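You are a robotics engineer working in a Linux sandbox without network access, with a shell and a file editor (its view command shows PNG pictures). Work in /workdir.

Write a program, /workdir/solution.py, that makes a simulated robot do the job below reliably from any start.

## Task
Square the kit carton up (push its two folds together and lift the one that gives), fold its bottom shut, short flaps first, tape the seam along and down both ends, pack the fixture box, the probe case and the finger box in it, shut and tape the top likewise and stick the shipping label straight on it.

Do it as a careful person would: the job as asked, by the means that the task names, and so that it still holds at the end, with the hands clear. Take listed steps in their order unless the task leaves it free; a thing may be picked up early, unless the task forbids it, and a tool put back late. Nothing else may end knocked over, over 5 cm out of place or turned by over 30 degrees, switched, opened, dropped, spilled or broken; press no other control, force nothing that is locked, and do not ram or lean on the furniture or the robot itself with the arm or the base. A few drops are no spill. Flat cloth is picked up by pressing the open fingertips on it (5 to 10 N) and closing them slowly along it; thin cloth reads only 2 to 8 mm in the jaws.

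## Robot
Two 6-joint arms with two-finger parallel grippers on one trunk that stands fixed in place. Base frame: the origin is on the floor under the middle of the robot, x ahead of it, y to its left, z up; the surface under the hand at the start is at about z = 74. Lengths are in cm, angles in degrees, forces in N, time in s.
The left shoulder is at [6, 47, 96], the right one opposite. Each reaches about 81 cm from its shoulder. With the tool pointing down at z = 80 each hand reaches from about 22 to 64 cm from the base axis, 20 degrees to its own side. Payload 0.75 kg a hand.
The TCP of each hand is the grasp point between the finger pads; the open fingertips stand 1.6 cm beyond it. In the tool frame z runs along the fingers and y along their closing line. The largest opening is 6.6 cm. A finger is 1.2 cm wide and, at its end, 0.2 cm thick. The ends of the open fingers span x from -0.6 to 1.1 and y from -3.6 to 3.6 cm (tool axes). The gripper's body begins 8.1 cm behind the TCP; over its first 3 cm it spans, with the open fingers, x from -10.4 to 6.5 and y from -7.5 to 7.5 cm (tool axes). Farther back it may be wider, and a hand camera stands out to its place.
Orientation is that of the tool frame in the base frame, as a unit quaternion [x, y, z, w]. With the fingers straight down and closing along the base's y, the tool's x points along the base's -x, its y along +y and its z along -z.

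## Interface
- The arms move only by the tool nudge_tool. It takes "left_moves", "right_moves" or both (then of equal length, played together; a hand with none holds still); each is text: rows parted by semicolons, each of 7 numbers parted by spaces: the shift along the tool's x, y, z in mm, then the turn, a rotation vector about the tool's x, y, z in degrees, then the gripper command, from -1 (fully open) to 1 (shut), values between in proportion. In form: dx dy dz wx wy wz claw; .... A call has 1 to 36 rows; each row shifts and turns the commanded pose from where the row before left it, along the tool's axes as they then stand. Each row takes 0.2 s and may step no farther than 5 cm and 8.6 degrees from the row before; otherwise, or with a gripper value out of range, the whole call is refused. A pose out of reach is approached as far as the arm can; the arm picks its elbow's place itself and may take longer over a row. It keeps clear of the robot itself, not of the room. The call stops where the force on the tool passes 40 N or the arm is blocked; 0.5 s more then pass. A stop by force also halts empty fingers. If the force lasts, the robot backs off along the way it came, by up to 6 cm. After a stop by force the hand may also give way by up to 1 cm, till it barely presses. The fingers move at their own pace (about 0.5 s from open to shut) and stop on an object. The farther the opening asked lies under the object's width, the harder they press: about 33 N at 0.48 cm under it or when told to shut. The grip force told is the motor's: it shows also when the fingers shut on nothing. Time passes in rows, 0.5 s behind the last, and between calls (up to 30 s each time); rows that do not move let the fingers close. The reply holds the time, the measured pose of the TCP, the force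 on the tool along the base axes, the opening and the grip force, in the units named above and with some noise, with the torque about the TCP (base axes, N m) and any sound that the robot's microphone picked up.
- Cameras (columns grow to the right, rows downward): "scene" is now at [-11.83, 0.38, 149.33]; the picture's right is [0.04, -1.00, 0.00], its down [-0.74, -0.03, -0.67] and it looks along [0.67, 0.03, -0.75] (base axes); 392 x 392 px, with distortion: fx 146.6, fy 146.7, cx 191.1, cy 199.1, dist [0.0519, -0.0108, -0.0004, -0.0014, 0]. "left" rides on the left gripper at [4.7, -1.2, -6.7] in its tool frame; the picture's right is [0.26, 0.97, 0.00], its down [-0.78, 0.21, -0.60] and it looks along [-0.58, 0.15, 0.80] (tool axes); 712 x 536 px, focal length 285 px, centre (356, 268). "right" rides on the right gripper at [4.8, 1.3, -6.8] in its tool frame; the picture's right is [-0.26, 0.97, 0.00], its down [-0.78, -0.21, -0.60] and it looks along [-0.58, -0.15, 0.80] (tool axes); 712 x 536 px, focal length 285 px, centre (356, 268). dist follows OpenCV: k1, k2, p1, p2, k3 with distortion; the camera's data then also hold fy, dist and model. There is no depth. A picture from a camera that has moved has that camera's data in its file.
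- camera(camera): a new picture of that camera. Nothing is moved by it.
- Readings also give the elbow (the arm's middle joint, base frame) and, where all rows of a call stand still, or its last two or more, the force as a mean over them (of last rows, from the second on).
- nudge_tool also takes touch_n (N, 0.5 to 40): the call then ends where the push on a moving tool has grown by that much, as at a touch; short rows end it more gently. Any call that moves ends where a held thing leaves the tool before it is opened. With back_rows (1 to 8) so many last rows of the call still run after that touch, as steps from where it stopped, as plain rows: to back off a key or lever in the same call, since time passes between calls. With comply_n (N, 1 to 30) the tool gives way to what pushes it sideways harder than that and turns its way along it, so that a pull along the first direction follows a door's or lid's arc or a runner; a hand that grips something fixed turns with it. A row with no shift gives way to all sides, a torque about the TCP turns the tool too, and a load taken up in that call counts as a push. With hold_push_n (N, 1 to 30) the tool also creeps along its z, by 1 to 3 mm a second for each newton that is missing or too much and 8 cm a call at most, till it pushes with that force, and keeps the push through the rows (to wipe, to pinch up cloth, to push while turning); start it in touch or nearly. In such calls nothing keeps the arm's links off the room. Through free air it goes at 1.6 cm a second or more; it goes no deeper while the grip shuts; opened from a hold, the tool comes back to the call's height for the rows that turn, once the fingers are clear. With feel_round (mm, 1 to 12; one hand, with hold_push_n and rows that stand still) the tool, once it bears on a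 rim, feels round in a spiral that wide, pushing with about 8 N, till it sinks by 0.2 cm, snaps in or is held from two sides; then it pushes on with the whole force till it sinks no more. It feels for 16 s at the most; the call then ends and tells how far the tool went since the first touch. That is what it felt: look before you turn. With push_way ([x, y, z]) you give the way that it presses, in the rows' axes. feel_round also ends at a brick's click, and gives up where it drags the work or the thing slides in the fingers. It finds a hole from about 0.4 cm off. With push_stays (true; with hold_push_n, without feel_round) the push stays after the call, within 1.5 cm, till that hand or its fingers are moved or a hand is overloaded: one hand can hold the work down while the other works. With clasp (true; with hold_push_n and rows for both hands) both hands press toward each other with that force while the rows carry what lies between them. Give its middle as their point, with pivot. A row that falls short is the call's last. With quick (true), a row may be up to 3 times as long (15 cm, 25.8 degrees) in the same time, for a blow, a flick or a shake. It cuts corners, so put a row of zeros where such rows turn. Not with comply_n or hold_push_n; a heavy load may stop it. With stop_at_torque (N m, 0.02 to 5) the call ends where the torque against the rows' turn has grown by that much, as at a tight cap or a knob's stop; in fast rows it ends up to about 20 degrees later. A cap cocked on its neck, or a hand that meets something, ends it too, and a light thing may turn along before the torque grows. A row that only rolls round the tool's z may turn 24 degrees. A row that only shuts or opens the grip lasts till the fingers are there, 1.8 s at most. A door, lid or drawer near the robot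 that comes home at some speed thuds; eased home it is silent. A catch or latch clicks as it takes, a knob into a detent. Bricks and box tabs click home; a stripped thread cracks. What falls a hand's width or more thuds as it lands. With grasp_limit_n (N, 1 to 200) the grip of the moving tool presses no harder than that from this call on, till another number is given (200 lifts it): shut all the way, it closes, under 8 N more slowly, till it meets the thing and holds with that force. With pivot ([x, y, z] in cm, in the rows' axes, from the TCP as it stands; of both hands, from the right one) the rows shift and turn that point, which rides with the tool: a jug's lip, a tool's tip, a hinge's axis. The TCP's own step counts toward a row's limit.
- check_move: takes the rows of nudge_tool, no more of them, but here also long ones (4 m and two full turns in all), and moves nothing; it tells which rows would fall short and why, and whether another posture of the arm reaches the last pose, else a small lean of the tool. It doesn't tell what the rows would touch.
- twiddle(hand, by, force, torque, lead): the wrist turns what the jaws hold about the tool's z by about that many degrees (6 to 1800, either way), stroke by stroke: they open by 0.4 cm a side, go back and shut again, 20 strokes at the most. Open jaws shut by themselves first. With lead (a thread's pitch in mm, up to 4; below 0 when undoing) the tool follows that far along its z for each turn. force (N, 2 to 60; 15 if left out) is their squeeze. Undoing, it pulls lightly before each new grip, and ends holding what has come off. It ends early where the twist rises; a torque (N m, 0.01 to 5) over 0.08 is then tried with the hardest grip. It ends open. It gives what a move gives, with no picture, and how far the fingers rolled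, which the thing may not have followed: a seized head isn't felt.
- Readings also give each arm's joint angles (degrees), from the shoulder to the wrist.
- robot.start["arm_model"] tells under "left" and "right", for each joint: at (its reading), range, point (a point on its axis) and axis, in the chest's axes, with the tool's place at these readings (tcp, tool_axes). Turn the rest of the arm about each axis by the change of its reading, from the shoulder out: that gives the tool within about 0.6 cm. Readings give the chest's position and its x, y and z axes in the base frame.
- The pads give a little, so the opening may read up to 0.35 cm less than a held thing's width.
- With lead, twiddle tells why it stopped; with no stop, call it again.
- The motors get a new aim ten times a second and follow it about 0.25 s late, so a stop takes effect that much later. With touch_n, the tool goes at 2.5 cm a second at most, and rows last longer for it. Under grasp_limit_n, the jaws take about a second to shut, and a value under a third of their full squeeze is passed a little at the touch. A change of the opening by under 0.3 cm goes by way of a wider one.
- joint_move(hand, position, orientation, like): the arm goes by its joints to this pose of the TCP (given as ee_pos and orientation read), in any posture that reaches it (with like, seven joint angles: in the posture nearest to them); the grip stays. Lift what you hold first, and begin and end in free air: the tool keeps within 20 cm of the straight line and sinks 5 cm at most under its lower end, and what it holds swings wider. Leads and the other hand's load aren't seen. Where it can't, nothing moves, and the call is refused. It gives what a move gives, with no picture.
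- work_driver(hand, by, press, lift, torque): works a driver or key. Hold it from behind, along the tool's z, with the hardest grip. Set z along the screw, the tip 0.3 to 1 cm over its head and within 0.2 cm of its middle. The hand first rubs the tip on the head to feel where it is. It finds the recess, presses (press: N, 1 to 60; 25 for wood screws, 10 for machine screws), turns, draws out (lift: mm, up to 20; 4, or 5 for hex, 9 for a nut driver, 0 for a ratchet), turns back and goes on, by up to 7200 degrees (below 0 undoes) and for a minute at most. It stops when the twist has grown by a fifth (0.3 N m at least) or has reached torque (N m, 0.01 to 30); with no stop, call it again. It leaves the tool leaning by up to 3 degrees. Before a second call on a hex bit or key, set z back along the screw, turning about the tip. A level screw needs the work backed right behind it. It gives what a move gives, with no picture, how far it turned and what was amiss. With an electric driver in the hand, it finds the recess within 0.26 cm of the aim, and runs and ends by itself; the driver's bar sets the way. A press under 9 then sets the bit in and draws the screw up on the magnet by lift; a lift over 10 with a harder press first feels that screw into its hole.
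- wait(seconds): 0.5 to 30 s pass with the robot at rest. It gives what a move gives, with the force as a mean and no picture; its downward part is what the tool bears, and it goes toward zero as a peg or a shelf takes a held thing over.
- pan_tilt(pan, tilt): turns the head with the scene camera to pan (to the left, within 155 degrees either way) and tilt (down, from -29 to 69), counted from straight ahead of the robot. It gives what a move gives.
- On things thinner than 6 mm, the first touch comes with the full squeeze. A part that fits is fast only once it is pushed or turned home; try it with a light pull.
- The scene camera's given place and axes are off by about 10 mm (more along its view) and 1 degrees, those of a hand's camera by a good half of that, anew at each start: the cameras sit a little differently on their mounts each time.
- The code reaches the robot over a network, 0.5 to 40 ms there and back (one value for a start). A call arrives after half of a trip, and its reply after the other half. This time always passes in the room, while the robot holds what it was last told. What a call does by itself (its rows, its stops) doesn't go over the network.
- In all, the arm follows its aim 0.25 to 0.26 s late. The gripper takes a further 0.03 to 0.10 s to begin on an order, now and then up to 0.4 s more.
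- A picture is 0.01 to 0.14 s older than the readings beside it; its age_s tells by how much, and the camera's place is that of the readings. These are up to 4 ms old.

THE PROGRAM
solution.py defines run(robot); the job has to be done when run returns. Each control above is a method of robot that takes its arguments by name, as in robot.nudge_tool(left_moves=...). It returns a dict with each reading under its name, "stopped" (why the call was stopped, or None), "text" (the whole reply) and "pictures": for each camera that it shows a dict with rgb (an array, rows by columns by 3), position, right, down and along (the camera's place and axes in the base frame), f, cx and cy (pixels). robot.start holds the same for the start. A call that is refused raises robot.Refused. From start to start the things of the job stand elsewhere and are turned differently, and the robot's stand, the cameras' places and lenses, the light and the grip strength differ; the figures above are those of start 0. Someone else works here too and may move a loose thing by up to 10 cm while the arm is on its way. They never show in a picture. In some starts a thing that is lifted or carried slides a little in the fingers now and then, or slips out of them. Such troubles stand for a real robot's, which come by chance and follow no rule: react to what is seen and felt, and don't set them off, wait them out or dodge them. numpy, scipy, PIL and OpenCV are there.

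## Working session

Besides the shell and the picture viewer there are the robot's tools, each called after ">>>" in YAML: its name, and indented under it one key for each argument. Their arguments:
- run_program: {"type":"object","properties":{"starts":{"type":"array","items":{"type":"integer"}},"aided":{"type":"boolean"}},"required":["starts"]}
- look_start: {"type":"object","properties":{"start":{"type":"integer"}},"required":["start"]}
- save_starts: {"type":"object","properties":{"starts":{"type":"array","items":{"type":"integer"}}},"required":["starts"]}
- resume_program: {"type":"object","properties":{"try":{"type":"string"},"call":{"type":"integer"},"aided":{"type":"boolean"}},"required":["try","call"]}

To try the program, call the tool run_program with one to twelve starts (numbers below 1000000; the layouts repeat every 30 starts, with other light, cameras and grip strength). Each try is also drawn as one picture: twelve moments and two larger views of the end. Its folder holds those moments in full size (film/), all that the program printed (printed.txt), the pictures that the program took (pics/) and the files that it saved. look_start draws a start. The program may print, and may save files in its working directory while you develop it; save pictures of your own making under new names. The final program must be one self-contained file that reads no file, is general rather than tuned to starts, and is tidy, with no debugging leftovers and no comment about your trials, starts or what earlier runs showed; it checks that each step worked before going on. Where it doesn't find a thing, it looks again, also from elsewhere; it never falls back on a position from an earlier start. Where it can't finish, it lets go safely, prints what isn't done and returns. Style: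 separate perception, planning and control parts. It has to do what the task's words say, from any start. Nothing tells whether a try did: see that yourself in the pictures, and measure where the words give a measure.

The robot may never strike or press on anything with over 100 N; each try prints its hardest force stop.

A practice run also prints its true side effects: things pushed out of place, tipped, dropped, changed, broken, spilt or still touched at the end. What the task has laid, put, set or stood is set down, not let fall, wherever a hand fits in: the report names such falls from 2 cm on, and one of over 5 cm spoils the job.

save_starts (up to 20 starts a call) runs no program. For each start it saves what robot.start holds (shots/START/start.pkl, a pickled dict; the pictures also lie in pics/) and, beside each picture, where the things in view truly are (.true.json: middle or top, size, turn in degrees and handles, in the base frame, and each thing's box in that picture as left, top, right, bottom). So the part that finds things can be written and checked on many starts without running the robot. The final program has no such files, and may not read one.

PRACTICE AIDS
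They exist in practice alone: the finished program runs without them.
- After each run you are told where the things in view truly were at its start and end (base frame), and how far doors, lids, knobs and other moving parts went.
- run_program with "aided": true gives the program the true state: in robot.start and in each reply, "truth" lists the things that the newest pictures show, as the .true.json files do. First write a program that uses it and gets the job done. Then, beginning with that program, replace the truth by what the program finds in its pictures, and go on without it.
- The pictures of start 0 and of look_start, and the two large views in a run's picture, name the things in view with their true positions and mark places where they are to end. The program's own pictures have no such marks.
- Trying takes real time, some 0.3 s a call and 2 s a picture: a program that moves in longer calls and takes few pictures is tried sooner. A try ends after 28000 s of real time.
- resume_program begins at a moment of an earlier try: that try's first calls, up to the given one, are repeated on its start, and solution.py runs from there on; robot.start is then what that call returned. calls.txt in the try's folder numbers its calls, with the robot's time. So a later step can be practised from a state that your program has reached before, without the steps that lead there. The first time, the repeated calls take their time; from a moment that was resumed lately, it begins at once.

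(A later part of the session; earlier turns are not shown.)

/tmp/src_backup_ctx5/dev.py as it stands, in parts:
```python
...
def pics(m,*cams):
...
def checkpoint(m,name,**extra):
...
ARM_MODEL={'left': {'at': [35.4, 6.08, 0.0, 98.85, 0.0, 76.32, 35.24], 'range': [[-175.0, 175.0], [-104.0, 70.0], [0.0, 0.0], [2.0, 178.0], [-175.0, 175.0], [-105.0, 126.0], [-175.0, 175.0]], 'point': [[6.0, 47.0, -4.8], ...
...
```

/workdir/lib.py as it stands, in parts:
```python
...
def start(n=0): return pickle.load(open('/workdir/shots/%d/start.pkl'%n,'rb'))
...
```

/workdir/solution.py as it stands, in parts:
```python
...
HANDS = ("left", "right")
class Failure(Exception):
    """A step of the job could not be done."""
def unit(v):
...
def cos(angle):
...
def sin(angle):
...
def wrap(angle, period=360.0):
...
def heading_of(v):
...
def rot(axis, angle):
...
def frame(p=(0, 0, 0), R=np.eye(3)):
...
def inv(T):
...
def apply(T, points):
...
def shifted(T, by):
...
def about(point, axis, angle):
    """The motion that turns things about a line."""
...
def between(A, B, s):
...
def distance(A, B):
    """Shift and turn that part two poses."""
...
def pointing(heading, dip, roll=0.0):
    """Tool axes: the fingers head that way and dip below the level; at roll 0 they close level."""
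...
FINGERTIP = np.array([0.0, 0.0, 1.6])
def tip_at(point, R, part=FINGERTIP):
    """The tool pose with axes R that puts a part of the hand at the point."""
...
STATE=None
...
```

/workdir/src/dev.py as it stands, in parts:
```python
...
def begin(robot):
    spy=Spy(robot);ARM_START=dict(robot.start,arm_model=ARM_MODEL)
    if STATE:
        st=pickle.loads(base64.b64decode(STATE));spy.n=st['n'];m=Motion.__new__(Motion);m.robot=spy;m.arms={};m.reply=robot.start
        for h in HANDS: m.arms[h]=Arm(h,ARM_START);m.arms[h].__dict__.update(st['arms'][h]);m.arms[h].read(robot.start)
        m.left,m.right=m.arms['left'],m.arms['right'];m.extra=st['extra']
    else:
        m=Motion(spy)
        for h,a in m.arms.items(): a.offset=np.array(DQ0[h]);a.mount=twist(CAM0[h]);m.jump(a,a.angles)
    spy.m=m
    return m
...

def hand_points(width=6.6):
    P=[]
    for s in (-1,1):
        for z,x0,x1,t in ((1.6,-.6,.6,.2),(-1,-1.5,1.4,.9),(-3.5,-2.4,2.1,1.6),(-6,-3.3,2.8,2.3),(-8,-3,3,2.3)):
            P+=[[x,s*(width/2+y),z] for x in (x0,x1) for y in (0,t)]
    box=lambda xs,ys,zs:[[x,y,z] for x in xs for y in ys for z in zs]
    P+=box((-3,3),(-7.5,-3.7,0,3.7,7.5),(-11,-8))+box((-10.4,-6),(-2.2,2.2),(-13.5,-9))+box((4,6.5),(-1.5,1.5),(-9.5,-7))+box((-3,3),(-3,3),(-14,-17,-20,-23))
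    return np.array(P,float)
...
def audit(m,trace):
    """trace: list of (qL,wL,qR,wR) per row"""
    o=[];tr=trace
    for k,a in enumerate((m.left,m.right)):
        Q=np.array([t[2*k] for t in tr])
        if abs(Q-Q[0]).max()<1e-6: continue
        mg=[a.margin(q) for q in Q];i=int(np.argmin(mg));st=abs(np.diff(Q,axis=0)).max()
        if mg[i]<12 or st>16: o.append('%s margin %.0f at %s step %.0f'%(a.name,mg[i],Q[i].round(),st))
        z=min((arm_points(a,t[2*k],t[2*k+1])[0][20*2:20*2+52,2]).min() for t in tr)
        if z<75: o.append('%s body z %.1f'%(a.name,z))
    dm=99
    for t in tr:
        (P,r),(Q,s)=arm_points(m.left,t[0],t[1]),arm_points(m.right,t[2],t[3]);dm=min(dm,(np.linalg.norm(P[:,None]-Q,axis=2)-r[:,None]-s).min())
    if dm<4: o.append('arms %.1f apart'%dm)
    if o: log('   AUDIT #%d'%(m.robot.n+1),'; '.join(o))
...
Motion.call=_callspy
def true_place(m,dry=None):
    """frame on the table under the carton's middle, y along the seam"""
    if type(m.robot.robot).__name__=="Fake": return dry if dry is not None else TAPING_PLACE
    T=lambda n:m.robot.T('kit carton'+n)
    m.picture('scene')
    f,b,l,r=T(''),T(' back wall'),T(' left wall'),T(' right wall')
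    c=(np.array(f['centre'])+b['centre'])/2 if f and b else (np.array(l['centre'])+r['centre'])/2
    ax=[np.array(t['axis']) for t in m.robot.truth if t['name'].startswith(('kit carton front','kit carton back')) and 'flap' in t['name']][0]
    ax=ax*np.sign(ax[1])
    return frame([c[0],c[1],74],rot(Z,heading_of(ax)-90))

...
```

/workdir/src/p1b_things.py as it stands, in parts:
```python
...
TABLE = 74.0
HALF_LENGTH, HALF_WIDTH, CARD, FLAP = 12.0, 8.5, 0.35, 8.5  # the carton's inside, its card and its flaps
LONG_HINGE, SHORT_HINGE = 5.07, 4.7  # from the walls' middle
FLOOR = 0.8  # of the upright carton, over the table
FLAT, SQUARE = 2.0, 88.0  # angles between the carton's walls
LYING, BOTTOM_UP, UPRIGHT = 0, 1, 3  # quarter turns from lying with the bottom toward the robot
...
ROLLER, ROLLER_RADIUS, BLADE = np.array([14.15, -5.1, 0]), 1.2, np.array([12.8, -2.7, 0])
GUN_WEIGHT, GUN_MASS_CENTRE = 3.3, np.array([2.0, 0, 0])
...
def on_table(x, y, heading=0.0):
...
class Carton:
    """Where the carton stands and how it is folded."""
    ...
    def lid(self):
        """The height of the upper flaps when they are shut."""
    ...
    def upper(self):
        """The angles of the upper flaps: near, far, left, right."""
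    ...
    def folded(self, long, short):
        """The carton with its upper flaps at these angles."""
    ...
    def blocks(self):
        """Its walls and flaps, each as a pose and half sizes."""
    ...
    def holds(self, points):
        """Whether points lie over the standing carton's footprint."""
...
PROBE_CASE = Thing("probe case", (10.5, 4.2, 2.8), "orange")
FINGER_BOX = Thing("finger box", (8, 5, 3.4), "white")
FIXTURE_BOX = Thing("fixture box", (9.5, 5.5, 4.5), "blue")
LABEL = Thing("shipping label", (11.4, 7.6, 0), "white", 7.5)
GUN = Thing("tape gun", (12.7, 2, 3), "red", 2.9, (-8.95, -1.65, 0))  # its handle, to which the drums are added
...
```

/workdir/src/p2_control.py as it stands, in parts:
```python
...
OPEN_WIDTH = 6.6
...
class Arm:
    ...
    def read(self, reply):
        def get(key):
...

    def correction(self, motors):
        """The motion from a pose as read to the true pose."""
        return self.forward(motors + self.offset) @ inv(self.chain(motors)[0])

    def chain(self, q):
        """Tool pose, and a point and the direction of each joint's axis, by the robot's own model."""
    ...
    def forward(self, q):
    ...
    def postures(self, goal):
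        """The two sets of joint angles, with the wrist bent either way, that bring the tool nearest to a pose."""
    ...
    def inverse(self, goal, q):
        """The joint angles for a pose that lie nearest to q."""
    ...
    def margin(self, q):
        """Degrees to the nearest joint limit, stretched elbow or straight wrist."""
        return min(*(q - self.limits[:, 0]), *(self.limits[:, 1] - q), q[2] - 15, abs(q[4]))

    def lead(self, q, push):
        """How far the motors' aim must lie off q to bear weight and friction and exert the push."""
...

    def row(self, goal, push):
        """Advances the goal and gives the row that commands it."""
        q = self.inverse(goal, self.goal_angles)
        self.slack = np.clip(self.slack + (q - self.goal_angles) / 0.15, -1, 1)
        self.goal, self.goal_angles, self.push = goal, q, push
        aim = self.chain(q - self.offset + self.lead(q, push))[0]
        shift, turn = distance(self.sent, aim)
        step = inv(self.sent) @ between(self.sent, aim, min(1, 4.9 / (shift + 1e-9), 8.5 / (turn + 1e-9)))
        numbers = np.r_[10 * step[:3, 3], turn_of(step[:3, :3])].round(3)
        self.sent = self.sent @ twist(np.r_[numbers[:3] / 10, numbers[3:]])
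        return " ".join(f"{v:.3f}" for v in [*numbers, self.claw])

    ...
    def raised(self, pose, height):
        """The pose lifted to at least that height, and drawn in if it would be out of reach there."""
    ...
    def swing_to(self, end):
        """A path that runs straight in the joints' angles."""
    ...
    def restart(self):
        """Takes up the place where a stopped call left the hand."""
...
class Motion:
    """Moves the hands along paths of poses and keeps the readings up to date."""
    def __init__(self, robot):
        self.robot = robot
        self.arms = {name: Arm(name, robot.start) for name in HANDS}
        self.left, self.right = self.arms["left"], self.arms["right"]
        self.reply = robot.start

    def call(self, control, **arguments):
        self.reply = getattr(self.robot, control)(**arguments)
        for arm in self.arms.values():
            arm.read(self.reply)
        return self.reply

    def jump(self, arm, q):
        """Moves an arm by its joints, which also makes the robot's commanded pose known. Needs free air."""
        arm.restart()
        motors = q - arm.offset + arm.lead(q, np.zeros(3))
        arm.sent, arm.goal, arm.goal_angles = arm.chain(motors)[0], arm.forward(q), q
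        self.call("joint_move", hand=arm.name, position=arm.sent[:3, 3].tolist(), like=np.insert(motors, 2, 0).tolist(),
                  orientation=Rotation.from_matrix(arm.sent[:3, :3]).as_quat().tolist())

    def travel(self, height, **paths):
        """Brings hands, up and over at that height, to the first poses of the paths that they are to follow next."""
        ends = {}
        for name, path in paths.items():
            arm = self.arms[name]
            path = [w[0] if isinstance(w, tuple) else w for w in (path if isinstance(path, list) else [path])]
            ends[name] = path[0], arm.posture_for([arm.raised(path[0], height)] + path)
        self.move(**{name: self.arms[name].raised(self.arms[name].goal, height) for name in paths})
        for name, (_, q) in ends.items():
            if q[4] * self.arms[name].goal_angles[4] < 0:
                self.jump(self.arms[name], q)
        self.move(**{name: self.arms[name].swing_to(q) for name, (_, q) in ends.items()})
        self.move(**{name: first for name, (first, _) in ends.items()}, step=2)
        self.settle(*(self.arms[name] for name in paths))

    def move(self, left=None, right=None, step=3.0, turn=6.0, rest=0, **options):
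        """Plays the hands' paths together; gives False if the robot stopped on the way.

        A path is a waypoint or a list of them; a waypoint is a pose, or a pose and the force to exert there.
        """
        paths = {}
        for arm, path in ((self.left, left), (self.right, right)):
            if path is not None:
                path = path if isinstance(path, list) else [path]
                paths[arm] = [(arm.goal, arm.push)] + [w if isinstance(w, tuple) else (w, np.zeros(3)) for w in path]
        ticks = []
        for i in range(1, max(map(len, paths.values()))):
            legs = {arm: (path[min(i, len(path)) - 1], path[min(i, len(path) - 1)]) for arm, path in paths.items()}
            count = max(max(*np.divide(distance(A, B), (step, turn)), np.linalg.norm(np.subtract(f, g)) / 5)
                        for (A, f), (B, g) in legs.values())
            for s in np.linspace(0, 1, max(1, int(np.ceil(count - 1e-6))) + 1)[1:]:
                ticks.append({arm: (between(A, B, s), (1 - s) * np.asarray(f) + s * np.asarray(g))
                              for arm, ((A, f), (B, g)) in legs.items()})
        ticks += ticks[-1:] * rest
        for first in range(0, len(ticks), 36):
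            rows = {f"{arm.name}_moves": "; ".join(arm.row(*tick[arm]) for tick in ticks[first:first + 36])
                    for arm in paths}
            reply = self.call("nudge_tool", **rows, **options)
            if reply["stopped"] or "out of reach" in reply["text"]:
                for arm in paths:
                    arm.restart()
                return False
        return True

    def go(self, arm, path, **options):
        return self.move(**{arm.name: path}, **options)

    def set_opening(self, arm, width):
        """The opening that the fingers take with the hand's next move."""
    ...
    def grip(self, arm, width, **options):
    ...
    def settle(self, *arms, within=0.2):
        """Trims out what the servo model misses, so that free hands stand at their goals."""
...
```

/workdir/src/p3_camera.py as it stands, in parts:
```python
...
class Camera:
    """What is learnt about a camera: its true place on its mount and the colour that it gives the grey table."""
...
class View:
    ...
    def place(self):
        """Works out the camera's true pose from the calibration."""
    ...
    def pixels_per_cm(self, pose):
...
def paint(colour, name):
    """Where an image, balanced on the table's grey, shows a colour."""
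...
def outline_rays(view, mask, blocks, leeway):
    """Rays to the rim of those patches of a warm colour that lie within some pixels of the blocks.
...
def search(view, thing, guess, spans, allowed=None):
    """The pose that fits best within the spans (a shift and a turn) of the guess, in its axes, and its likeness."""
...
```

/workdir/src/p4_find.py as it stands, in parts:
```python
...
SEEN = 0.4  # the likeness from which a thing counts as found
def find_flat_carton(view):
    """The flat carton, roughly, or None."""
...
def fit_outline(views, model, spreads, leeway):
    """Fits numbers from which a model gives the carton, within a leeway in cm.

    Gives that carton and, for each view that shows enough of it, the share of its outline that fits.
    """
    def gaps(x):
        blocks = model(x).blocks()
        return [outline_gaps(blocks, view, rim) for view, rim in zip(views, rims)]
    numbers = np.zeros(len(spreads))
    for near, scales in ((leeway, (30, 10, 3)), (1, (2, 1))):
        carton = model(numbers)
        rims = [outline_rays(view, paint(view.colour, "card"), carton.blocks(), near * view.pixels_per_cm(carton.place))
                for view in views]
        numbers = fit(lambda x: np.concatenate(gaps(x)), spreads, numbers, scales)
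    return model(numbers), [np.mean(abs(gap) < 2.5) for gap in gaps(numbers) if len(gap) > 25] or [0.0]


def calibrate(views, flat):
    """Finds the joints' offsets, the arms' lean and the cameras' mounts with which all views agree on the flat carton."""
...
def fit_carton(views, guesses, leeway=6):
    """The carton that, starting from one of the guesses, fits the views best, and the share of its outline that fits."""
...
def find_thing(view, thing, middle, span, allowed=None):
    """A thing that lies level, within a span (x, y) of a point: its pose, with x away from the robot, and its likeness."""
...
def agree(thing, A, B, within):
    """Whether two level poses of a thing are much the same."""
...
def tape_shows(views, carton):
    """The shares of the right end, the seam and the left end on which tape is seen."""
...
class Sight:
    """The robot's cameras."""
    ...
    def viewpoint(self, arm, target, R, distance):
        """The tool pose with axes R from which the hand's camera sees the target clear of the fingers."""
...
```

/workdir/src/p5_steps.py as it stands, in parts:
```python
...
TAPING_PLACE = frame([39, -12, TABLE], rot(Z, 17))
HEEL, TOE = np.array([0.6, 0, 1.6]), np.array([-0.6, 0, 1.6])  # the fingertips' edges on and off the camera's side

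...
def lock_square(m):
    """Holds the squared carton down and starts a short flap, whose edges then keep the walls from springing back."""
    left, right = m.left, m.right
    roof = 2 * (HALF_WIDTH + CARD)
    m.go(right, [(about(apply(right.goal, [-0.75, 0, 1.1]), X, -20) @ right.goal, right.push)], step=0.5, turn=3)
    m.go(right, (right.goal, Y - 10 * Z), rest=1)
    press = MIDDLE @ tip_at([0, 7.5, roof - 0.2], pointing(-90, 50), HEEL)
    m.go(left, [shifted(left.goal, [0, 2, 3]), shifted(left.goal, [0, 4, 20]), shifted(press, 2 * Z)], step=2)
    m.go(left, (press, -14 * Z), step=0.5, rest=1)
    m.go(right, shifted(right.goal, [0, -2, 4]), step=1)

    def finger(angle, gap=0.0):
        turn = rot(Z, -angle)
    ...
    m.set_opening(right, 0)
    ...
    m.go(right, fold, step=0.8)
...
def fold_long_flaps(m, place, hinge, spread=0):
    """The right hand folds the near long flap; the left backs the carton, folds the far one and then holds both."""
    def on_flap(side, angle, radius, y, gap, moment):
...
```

View /workdir/v/a.png

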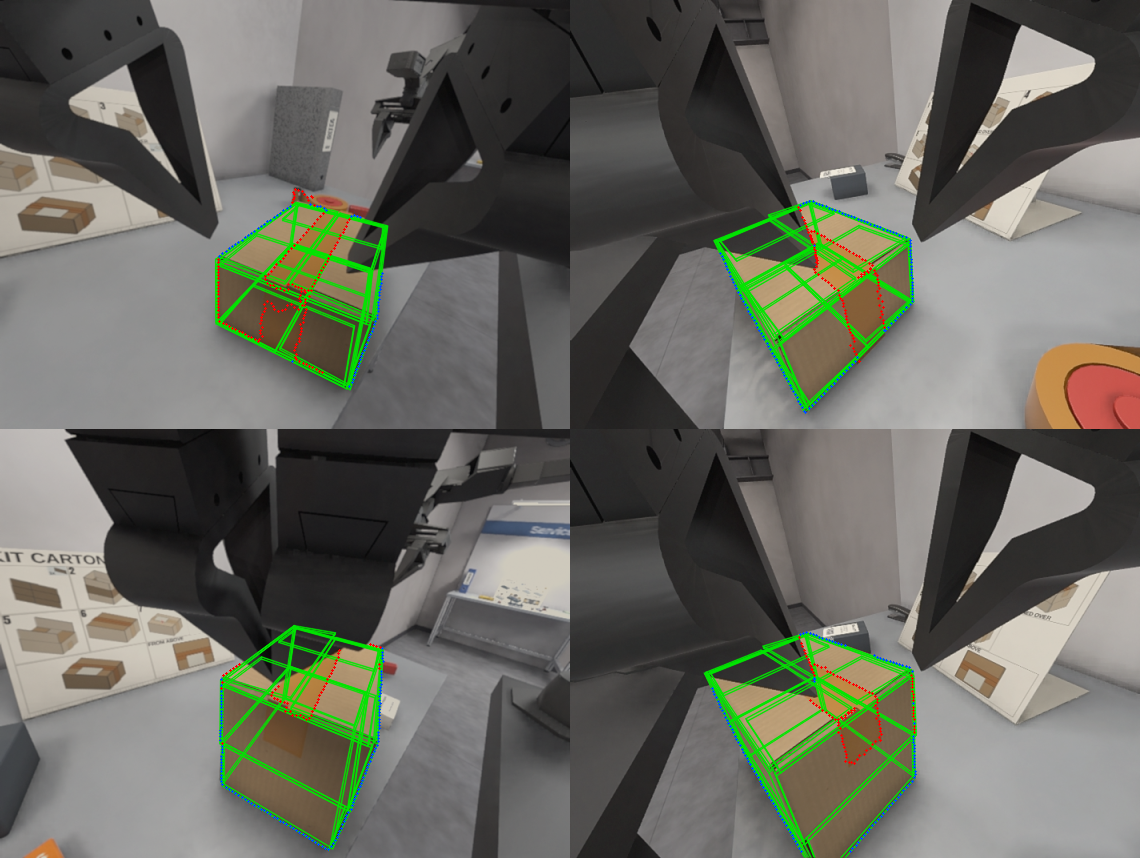

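```bash
cd /workdir && python3 - <<'E'
p='/workdir/src/p4_find.py';s=open(p).read()
s=s.replace("""        rims = [outline_rays(view, paint(view.colour, "card"), carton.blocks(), near * view.pixels_per_cm(carton.place))
                for view in views]
""","""        masks = [paint(view.colour, "card") | paint(view.colour, "amber") & (carton.bottom[0] > 45) for view in views]
        rims = [outline_rays(view, mask, carton.blocks(), near * view.pixels_per_cm(carton.place))
                for view, mask in zip(views, masks)]
""");open(p,'w').write(s)

p='/workdir/src/p2_control.py';s=open(p).read()
s=s.replace("""        aim = self.chain(q - self.offset + self.lead(q, push))[0]
""","""        aim = self.chain(self.aim(q, push))[0]
""")
s=s.replace('''    def row(self, goal, push):''','''    def aim(self, q, push):
        """The motors' aim for true angles q, kept within their range."""
        return np.clip(q - self.offset + self.lead(q, push), self.limits[:, 0] + 0.3, self.limits[:, 1] - 0.3)

    def row(self, goal, push):''')
s=s.replace("        motors = q - arm.offset + arm.lead(q, np.zeros(3))\n","        motors = arm.aim(q, np.zeros(3))\n")
s=s.replace("        return min(*(q - self.limits[:, 0]), *(self.limits[:, 1] - q), q[2] - 15, abs(q[4]))","        motors = q - self.offset\n        return min(*(motors - self.limits[:, 0]), *(self.limits[:, 1] - motors), q[2] - 15, abs(q[4]))")
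s=s.replace('''        self.reply = robot.start

    def call(self, control, **arguments):
        self.reply = getattr(self.robot, control)(**arguments)
        for arm in self.arms.values():
            arm.read(self.reply)
        return self.reply
''','''        self.heard = []  # sounds since the list was last emptied

    def call(self, control, **arguments):
        try:
            reply = getattr(self.robot, control)(**arguments)
        except self.robot.Refused as refusal:
            raise Failure(f"the robot refused a move ({refusal})") from refusal
        for arm in self.arms.values():
            arm.read(reply)
        self.heard += [sound for line in reply["text"].splitlines() if line.startswith("heard:")
                       for sound in line[6:].replace(",", " ").split()]
        return reply
''')
s=s.replace('"""Plays the hands\' paths together; gives False if the robot stopped on the way.','"""Plays the hands\' paths together; fails if the robot stops on the way.')
s=s.replace('''            if reply["stopped"] or "out of reach" in reply["text"]:
                for arm in paths:
                    arm.restart()
                return False
        return True

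    def go(self, arm, path, **options):
        return self.move(**{arm.name: path}, **options)
''','''            if reply["stopped"]:
                for arm in paths:
                    arm.restart()
                raise Failure(f"a move was stopped ({reply['stopped']})")

    def go(self, arm, path, **options):
        self.move(**{arm.name: path}, **options)

    def play(self, *stages, **options):
        """Moves both hands through stages, each a pair of waypoints."""
        self.move(*map(list, zip(*stages)), **options)
''')
s=s.replace('''    def travel(self, height, **paths):
        """Brings hands, up and over at that height, to the first poses of the paths that they are to follow next."""
''','''    def travel(self, height, **paths):
        """Brings hands, up and over at that height above the table, to the starts of the paths that they follow next."""
        height += TABLE
''')
s=s.replace('''    def correction(self''','''    def off_goal(self, part=FINGERTIP):
        """How far a part of the hand stands off its goal."""
        return apply(self.pose, part) - apply(self.goal, part)

    def correction(self''')
open(p,'w').write(s)
E
git -C /workdir status >/dev/null 2>&1; rm src/p5_steps.py src/p6_tape.py src/p7_pack.py
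cat > src/p5_carton.py <<'E'
# ======================================================================================
# Planning: handling the carton
# ======================================================================================

WORK_PLACE, PACKING_PLACE = on_table(45, -6), on_table(38, 0)
TAPING_PLACES = {BOTTOM_UP: on_table(39.5, -9, 17), UPRIGHT: on_table(39, -12, 17)}
HEEL, TOE = np.array([0.6, 0, 1.6]), np.array([-0.6, 0, 1.6])  # the fingertips' edges on and off the camera's side
KNUCKLE = np.array([-0.75, 0, 1.1])  # on the fingers' edge, a little above the toe
HELD_LENGTH = HALF_LENGTH + CARD


def square_up(m, carton, ready):
    """Squeezes the carton's two folds together, so that the right one rises, and carries it to the work place."""
    def hands(angle, force, place, dip=74, lift=0):
        low = np.array([0, HALF_LENGTH, CARD])
        high = low + rot(X, -lift) @ [0, -2 * HALF_LENGTH - 2 * HALF_WIDTH * cos(angle), 2 * HALF_WIDTH * sin(angle)]
        squeeze = force * place[:3, :3] @ unit(high - low)
        fold = low + [0, 1.2 * sin(dip) + angle / 90 * CARD, np.interp(angle, [20, 40], [-CARD, -0.1])]
        left = place @ tip_at(fold, pointing(-90, dip), HEEL)
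        right = place @ tip_at(high + 0.3 * Z, pointing(90, np.interp(angle, [20, 90], [78, 92])), KNUCKLE)
        return (left, squeeze * [1, 1, 0] - np.interp(angle, [0, 20, 40], [4, 3, 0]) * Z), (right, -squeeze)
    first = FLAT if carton.shear < 6 else min(carton.shear, 45)
    floor = carton.place @ frame(HALF_WIDTH * cos(carton.shear) * Y)  # under the wall that lies on the table
    (left, _), (right, _), along = *hands(first, 0, floor), floor[:3, 1]
    for arm in m.arms.values():
        m.set_opening(arm, OPEN_WIDTH)
    m.travel(22, left=shifted(left, 0.8 * along + 2 * Z), right=shifted(right, 2 * Z - along))
    ready()
    m.move((shifted(left, 0.6 * along), -3 * Z), shifted(right, -0.6 * along), step=0.5)
    m.move(*hands(first, 10, floor), step=0.3)
    for angle, force in ((FLAT, 22), (6, 22), (12, 20), (20, 16), (30, 12), (45, 7)):
        if angle >= first:
            m.move(*hands(angle, force, floor), step=0.3 if angle < 25 else 0.8, turn=3)
    m.play(hands(45, 4, floor, 74, 2), hands(50, 4, WORK_PLACE, 40, 2),
           *[hands(angle, 3, WORK_PLACE, 38, 1) for angle in (65, 80, 90)], step=0.8, turn=3)


def lock_square(m):
    """Holds the squared carton down and starts a short flap, whose edges then keep the walls from springing back."""
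    def finger(angle, gap=0.0):
        turn = rot(Z, -angle)
        point = [-SHORT_HINGE, -HALF_LENGTH, HALF_WIDTH] + turn @ [-5.5, -0.6 - gap, 0]
        return WORK_PLACE @ tip_at(point, pointing(70, 25)), turn @ (3 * Y * (gap == 0))
    left, right = m.left, m.right
    m.go(right, (about(apply(right.goal, KNUCKLE), X, -20) @ right.goal, right.push), step=0.5, turn=3)
    m.go(right, (right.goal, Y - 10 * Z), rest=1)
    press = WORK_PLACE @ tip_at([0, 7.5, 2 * (HALF_WIDTH + CARD) - 0.2], pointing(-90, 50), HEEL)
    m.go(left, [shifted(left.goal, [0, 2, 3]), shifted(left.goal, [0, 4, 20]), shifted(press, 2 * Z)], step=2)
    m.go(left, (press, -14 * Z), step=0.5, rest=1)
    m.go(right, shifted(right.goal, [0, -2, 4]), step=1)
    fold = [finger(0, 2)] + [finger(angle) for angle in range(0, 81, 10)]
    m.set_opening(right, 0)
    m.travel(22, right=[finger(0, 4)] + fold)
    m.go(right, fold, step=0.8)
    m.go(right, [finger(40, 1), finger(10, 5)], step=1.5)
    m.go(left, shifted(left.goal, 3 * Z), step=1)
    return Carton(WORK_PLACE, LYING, 84, (0, 0, 0, 43))


def quarter_turn(m, carton, target, ready):
    """Clasps the carton by its ends, tips it away from the robot and sets it on the target."""
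    def hands(share, gap=0.0, lift=0.0):
        angle = 90 * share
        height = carton.middle * cos(angle) + turned.middle * sin(angle) + lift
        middle = shifted(between(carton.place, target, share), height * Z)
        body = middle @ frame(R=rot(Y, angle))
        return [(body @ tip_at([-1.2, side * (HELD_LENGTH + gap), 1.2], rot(Y, -45) @ pointing(-90 * side, 33), TOE),
                 -side * middle[:3, 1] * (8 if gap == 0 else 0)) for side in (1, -1)]
    turned = replace(carton, place=target, turns=carton.turns + 1)
    stages = [hands(0, 3), hands(0, 0.5), hands(0), hands(0)] + [hands(k / 10, lift=1.5) for k in range(11)]
    stages += [hands(1, lift=0.25), hands(1, 0.3), hands(1, 3)]
    m.set_opening(m.left, 0)
    m.set_opening(m.right, OPEN_WIDTH)
    m.travel(carton.middle + 12, left=[stage[0] for stage in stages], right=[stage[1] for stage in stages])
    ready()
    m.play(*stages[1:4], step=0.6)
    m.play(*stages[4:-3], step=1.5, turn=4)
    m.play(*stages[-3:], step=0.5)
    return turned


def spread_flaps(m, carton, ready):
    """Bends the upper long flaps outward, out of the hands' way."""
    def hands(angle, radius=6.3, gap=0.0, moment=0.0):
        stage = []
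        for side in (1, -1):
            turn = rot(Y, side * angle)
            point = [side * HALF_WIDTH, 0, carton.middle + LONG_HINGE] + turn @ [-side * (0.5 + gap), 0, radius]
            stage.append((carton.place @ tip_at(point, pointing(-80 * side, 62)),
                          carton.place[:3, :3] @ turn @ X * side * moment / radius))
        return stage
    stages = [hands(0, 11, 2), hands(0, gap=2), hands(0, moment=10)] + [hands(angle, moment=40) for angle in (12, 25, 40)]
    stages += [hands(20), hands(10, gap=1.5), hands(0, 11, 2)]
    for arm in m.arms.values():
        m.set_opening(arm, 0)
    m.travel(carton.lid + 13, left=[stage[0] for stage in stages], right=[stage[1] for stage in stages])
    ready()
    m.play(*stages[1:6], step=0.8)
    m.play(*stages[6:], step=1.5)
    return carton.folded(-14, 0)


def fold_short_flaps(m, carton, ready):
    """Bends the upper short flaps right in, so that they spring back no farther than level, and carries the carton on.

    The walls wedge the bent flaps; a squeeze toward the carton's two sharp corners frees them.
    """
    def outside(lean, depth, gap=0.0, force=0.0, down=0.0, skew=0.0, at=carton.place):
        return [(at @ tip_at([side * skew, side * (HELD_LENGTH + gap), hinge - depth],
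                             rot(X, -side * lean) @ pointing(0, 90), [0, side * OPEN_WIDTH / 2, 1.6]),
                 at[:3, :3] @ [-side * force * skew / HALF_LENGTH, -side * force, -down]) for side in (1, -1)]

    def inside(lean, force):
        return [(carton.place @ tip_at([0, side * (HALF_LENGTH - CARD), hinge],
                                       rot(X, -side * lean) @ pointing(0, 90), [0, -side * OPEN_WIDTH / 2, -3.4]),
                 side * force * carton.place[:3, 1]) for side in (1, -1)]
    hinge, target, corner = carton.middle + SHORT_HINGE, TAPING_PLACES[carton.turns], 2.5 * (carton.turns - 2)
    bend = [outside(45, 1.5, 6.5), outside(45, 1.5, 2, 6), outside(45, 1.5, 0, 10), outside(30, 1.8, 0, 5, 3),
            outside(30, 5.8, 0.3, 0, 5), inside(22, 7), inside(14, 10)]
    for arm in m.arms.values():
        m.set_opening(arm, OPEN_WIDTH)
    m.travel(hinge + 3, left=[stage[0] for stage in bend], right=[stage[1] for stage in bend])
    ready()
    m.play(*bend[1:], step=0.8, turn=3)
    bent = all(np.linalg.norm(arm.off_goal()) < 2.5 for arm in m.arms.values())
    m.play(inside(22, 0), outside(30, 5.8, 1.2), outside(30, 1, 1.2), outside(35, 1.3, 1.2, skew=corner), step=1.5)
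    if not bent:
        raise Failure("a short flap would not bend in")
    m.play(*[outside(35, 1.3, 0, force, 1, corner) for force in (3, 6, 10)], step=0.4, rest=2)
    m.play(outside(30, 1.5, 0, 5, skew=corner), outside(30, 1.3, 0, 5, skew=corner, at=target), step=0.8, turn=3)
    m.play(outside(30, 1.5, 0.5, skew=corner, at=target), outside(35, 1.5, 2, skew=corner, at=target),
           outside(35, -3, 6, at=target), step=1, turn=3)
    return replace(carton, place=target).folded(np.mean(carton.upper[:2]), 92)


def fold_long_flaps(m, carton, ready):
    """The right hand folds the near long flap; the left backs the carton, folds the far one and then holds both."""
    def on_flap(side, angle, radius, y, gap, moment):
        turn = rot(Y, -side * angle)
        force = (gap == 0) * np.interp(angle, [0, 12, 90], [0.2, 0.8, 1]) * moment / radius
        point = [side * HALF_WIDTH, y, carton.middle + LONG_HINGE] + turn @ [side * (CARD + gap), 0, radius]
        return point, place[:3, :3] @ turn @ X * -side * force

    def near(angle, gap=0.0, moment=45):
        point, force = on_flap(-1, max(angle, near_rest), 6.3, -0.5, gap, moment)
        return place @ tip_at(point, pointing(0, 50), TOE if angle < 50 else HEEL), force

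    def far(angle, gap=0.0, moment=50, radius=5.4, y=9, dip=50):
        point, force = on_flap(1, max(angle, far_rest), radius, y, gap, moment)
        return place @ tip_at(point, pointing(-90, dip), HEEL + [0, OPEN_WIDTH / 2, 0]), force

    def backing(angle, gap=0.0):
        return far(angle, gap, 45, 6.3, 1.5, 46)
    place, (near_rest, far_rest) = carton.place, carton.upper[:2]
    for arm in m.arms.values():
        m.set_opening(arm, OPEN_WIDTH)
    m.travel(carton.lid + 15, left=[backing(far_rest, 2), backing(14), far(far_rest, 1), far(45), far(90)],
             right=[near(near_rest, 2), near(45), near(90)])
    ready()
    angles = ((near_rest, far_rest), (near_rest + 12, far_rest + 8), (25, 14), (35, 14), (45, 12), (55, 8), (70, 3))
    m.play(*[(backing(b), near(a)) for a, b in angles], (backing(0, 1), near(80)), (backing(far_rest / 2, 2), near(90)), step=0.7)
    m.move(far(far_rest / 2, 1), near(90, moment=80), step=1.5)
    m.go(m.left, [far(angle) for angle in range(0, 91, 10)] + [far(90, moment=85)], step=0.7, rest=1)
    shut = all(arm.off_goal()[2] < 1.2 for arm in m.arms.values())
    m.go(m.right, [shifted(m.right.goal, 3 * Z), shifted(m.right.goal, place[:3, :3] @ [-2, -6, 8])], step=1.5)
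    if not shut:
        raise Failure("a long flap would not go down")
    return carton.folded(90, 92)


E
cat > src/p6_tape.py <<'E'
# ======================================================================================
# Planning: taping
# ======================================================================================

GUN_GRIP = frame([-4.6, -1.65, 0], pointing(0, 90))  # across the handle, next to the roll
ROLL_RIM, PLATE_EDGE = np.array([3.3, 6.2, -2.4]), np.array([3.3, 2.1, -2.9])
TABS = {BOTTOM_UP: (6.2, 4.3), UPRIGHT: (4.7, 3.6)}  # how far down the first and the last end the roller goes


def tipping_path(arm, gun, grip):
    """Hand poses that roll the lying gun up on its rim; lifted flat, it would swivel in the jaws."""
    spot = apply(gun, ROLL_RIM)
    turn = wrap(heading_of(spot - arm.shoulder) + 48 - heading_of(gun[:3, 0]))
    path = []
    for share in np.linspace(0, 1, 9):
        pose = tip_at(spot, rot(Z, share * turn) @ gun[:3, :3] @ rot(X, -65 * share), ROLL_RIM)
        path.append(shifted(pose, (TABLE - apply(pose, [ROLL_RIM, PLATE_EDGE])[:, 2].min()) * Z) @ grip)
    return path


def gun_axes(tilt):
    """The gun nose down over the seam; at a tilt under 90 its handle leans ahead."""
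    return rot(X, tilt - 90) @ np.array([-Z, -Y, -X]).T


def gun_hand(carton, grip, y, z, tilt):
    """The hand's pose with the roller's axle at y along the seam and z over the lid."""
    return carton.place @ tip_at([0, y, carton.lid + z], gun_axes(tilt), ROLLER) @ grip


def grasp_gun(m, gun):
    arm = m.right
    m.set_opening(arm, 4.5)
    m.go(arm, shifted(gun @ GUN_GRIP, 4 * Z), step=2)
    m.settle(arm)
    m.go(arm, gun @ GUN_GRIP, step=0.7)
    m.settle(arm)
    m.grip(arm, 0)
    if not 1.5 < arm.width < 2.8:
        raise Failure("the tape gun's handle isn't in the jaws")


def raise_gun(m, gun, carton):
    """Lifts the gripped gun and holds it nose down before the carton's right end."""
    arm = m.right
    arm.load, arm.contact = np.r_[GUN_WEIGHT, apply(inv(GUN_GRIP), GUN_MASS_CENTRE)], apply(inv(GUN_GRIP), ROLLER)
    m.go(arm, tipping_path(arm, gun, GUN_GRIP)[1:], step=1.5, turn=4)
    m.go(arm, arm.raised(arm.goal, TABLE + 26), step=2, turn=3)
    upright = min(arm.postures(gun_hand(carton, GUN_GRIP, -17, 2, 85)), key=lambda q: q[3])
    m.go(arm, arm.swing_to(upright), step=2, turn=5)
    m.settle(arm)


def return_gun(m, gun, grip):
    arm = m.right
    path = tipping_path(arm, gun, grip)
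    m.go(arm, arm.swing_to(arm.inverse(arm.raised(path[-1], TABLE + 26), arm.goal_angles)), step=2, turn=5)
    m.go(arm, shifted(path[-1], 1.5 * Z), step=2)
    m.go(arm, path[::-1], step=0.8, turn=4)
    arm.load, arm.contact = np.zeros(4), FINGERTIP
    m.grip(arm, 4.5)
    m.go(arm, shifted(arm.goal, 8 * Z), step=1.5)


def lay_tape(m, carton, grip):
    """Rolls the tape up the right end, along the seam and down the left end, and tips the blade in to cut it."""
    def at(y, z, slope, tilt, press, pull=1.0, gap=0.0):
        normal, ahead = np.array([0, sin(slope), cos(slope)]), np.array([0, cos(slope), -sin(slope)])
        _, y, z = [0, y, z] + (ROLLER_RADIUS + gap) * normal
        return gun_hand(carton, grip, y, z, tilt), carton.place[:3, :3] @ (pull * ahead - press * normal)
    left, right, end, (first, last) = m.left, m.right, HELD_LENGTH, TABS[carton.turns]
    m.go(right, at(-end, -first, -90, 85, 0, 0, 2), step=1.5)
    m.settle(right)
    m.go(right, at(-end, -first, -90, 85, 8, 0), step=0.5, rest=3)
    m.go(right, [at(-end, -2, -90, 85, 7), at(-end, -1.2, -90, 86, 1), at(-end, 0, -90, 88, 0, gap=0.6),
                 at(-end, ROLLER_RADIUS + 0.6, -90, 92, 0, gap=0.2)], step=0.5, turn=3)
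    m.go(right, at(0.8 - end, 0, 0, 95, 0, gap=0.6), step=0.5, turn=3)
    m.go(right, [at(1 - end, 0, 0, 95, 7), at(1, 0, 0, 97, 8)], step=0.5, turn=3)
    aside = carton.place @ tip_at([6.8, 10.5, carton.lid], pointing(-137, 32), HEEL)  # out of the gun's way
    m.go(left, shifted(left.goal, 2.5 * Z), step=1)
    m.set_opening(left, 0)
    m.go(left, shifted(aside, 2.5 * Z), step=1.5)
    m.go(left, (aside, -14 * Z), step=0.6, rest=1)
    m.go(right, [at(end - 3, 0, 0, 88, 8), at(end - 1.5, 0, 0, 84, 6), at(end, 0, 0, 80, 1), at(end + 2, 0, 0, 70, 0)],
         step=0.5, turn=3)
    m.go(right, [at(end, -1.2, 90, 42, 0, gap=0.8), at(end, -1.5, 90, 34, 8)], step=0.5, turn=3, rest=3)
    m.go(right, at(end, -last, 90, 36, 8), step=0.5, turn=3)
    m.heard.clear()
    for tilt in range(42, 67, 4):
        gap = max(0, (gun_axes(tilt) @ (ROLLER - BLADE))[1] - ROLLER_RADIUS)
        m.go(right, at(end, 0.3 - last, 90, tilt, 8, 0, gap), step=0.5, turn=3, rest=1)
        if "snap" in m.heard:
            break
    m.go(right, [at(end, 0.8 - last, 90, tilt, 0, 0, 1.2), at(end, 4, 90, 70, 0, 0, 1.5)], step=1)
    m.go(right, gun_hand(carton, grip, -12, 4, 85), step=2)
    m.go(left, shifted(left.goal, 4 * Z), step=1)


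E
cat > src/p7_pack.py <<'E'
# ======================================================================================
# Planning: packing and labelling
# ======================================================================================

RIM = 2 * LONG_HINGE + CARD / 2 + FLAP  # the height of the open upright carton
LABEL_OFFSET = -4.2  # from the seam


class Berth:
    """Where a box goes in the carton, by which hand, and how that hand leans to keep clear of the flaps."""

    def __init__(self, box, hand, x, level, heading, dip, lean):
        self.box, self.hand = box, hand
        width, height = box.size[1:]
        self.grip = tip_at([0, 0, max(0.8, height - 2.4) - height / 2], pointing(0, dip))
        self.rest = frame([x, 0, level + height / 2], rot(Z, heading))
        self.entry = frame([x, 0, level + width / 2 * abs(sin(lean))], rot(Y, lean) @ rot(Z, heading)) @ frame(height / 2 * Z)


BERTHS = [Berth(PROBE_CASE, "left", -2.9, FLOOR, -90, 80, 15),
          Berth(FINGER_BOX, "right", 2.9, FLOOR, 90, 80, -15),
          Berth(FIXTURE_BOX, "left", 2.4, FLOOR + FINGER_BOX.size[2], 0, 72, 0)]
HAND_BODY = np.array([[x, y, z] for xs, ys, zs in (((-3, 3), (-7.5, 0, 7.5), (-8, -11)), ((-10.4,), (-2.2, 2.2), (-9, -13.5)),
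                                                   ((6.5,), (-1.5, 1.5), (-7, -9.5)), ((-3.3, 2.8), (-5.6, 5.6), (-6,)),
                                                   ((0,), (-3.6, 3.6), (1.6,))) for x in xs for y in ys for z in zs])


def clearance(pose, carton):
    """How far the open hand keeps from the walls and flaps of the open upright carton, be it inside or outside."""
    x, y, z = apply(inv(carton.place) @ pose, HAND_BODY).T
    flare = -np.tan(np.radians(np.where(x < 0, *carton.upper[:2]))) * np.clip(z - carton.lid, 0, FLAP)
    depth = np.minimum(HALF_WIDTH + flare - abs(x), HALF_LENGTH - abs(y))
    return np.maximum(depth if carton.holds(pose[:3, 3]) else -depth - CARD, z - RIM).min()


def box_grasp(arm, berth, box, carton):
    """The best pose from which to grip a box: from either end, and leaning sideways where reach or room ask for it."""
    def merit(choice):
        lean, pose = choice
        reach = max(min(arm.margin(q), arm.margin(arm.inverse(shifted(pose, 7 * Z), q))) * (1 if q[4] > 0 else 0.3)
                    for q in arm.postures(pose))
        return min(15, reach, 10 * clearance(pose, carton)) - abs(lean) / 3
    return max(((lean, box @ frame(R=rot(Z, flip) @ rot(X, lean)) @ berth.grip)
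                for flip in (0, 180) for lean in (0, 8, -8, 16, -16, 24, -24)), key=merit)[1]


def pack_box(m, berth, grasp, carton):
    """Picks a box up from a viewpoint over it and sets it in its berth."""
    def check_hold():
        if abs(arm.width - berth.box.size[1]) > 0.7:
            raise Failure(f"the {berth.box.name} isn't in the jaws")
    arm = m.arms[berth.hand]
    down = carton.place @ berth.entry @ berth.grip
    above = shifted(down, (TABLE + RIM + 5.5 - down[2, 3]) * Z)
    m.go(arm, shifted(grasp, 12 * Z if carton.holds(grasp[:3, 3]) else 6 * Z), step=2)
    m.settle(arm)
    m.go(arm, grasp, step=0.8)
    m.grip(arm, 0)
    check_hold()
    m.go(arm, shifted(grasp, 6 * Z), step=1.5)
    m.travel(above[2, 3] - TABLE, **{arm.name: [above, down]})
    m.go(arm, shifted(down, 2 * Z), step=1.5)
    m.go(arm, shifted(down, 0.1 * Z), step=0.5, rest=1)
    check_hold()
    m.grip(arm, berth.box.size[1] + 0.9)
    m.go(arm, shifted(down, 4 * Z), step=1)
    m.go(arm, above, step=2)


def label_pinch(label, back=0.0, up=0.0):
    """The hand's pose at the label's free end, the jaws over and under it."""
    return label @ tip_at([1.2 - LABEL.size[0] / 2 - back, 0, up], pointing(0, 22, -90))


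def peel_label(m, label):
    arm = m.left
    m.set_opening(arm, 2.5)
    m.travel(12, left=[label_pinch(label, 5, 1), label_pinch(label)])
    m.go(arm, label_pinch(label, 2.5), step=1)
    m.settle(arm, within=0.1)
    m.go(arm, label_pinch(label), step=0.7)
    m.settle(arm)
    m.grip(arm, 0)
    m.go(arm, [label_pinch(label, *way) for way in ((1.4, 0.3), (3.4, 1), (6.4, 2), (10.4, 3), (12.4, 8))], step=0.7)


def lay_label(m, carton):
    """Lowers the label's hanging end on the near flap, lays the rest down and draws the finger out from under it."""
    def at(y, z):
        return carton.place @ tip_at([LABEL_OFFSET, y, carton.lid + z], pointing(-90, 22, -90))
    arm = m.left
    m.travel(carton.lid + 12, left=[at(2.5, 8), at(4.2, 0.6)])
    m.go(arm, at(2.5, 6.5), step=1)
    m.settle(arm, within=0.1)
    m.go(arm, [at(2.6, 5.1), at(3.3, 3.9), at(3.9, 2.1), at(4.2, 0.6)], step=0.5)
    m.grip(arm, 1.0)
    m.go(arm, [at(5.2, 1), at(6.5, 1), at(8, 1.1), at(10, 3)], step=0.4)
    m.go(arm, at(12, 8), step=1.5)


def rub_label(m, carton, label):
    """The left hand holds the carton while the right one strokes the label from its middle to both ends."""
    def finger(x, up=0.0):
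        point = apply(label, [x, 0, 0])
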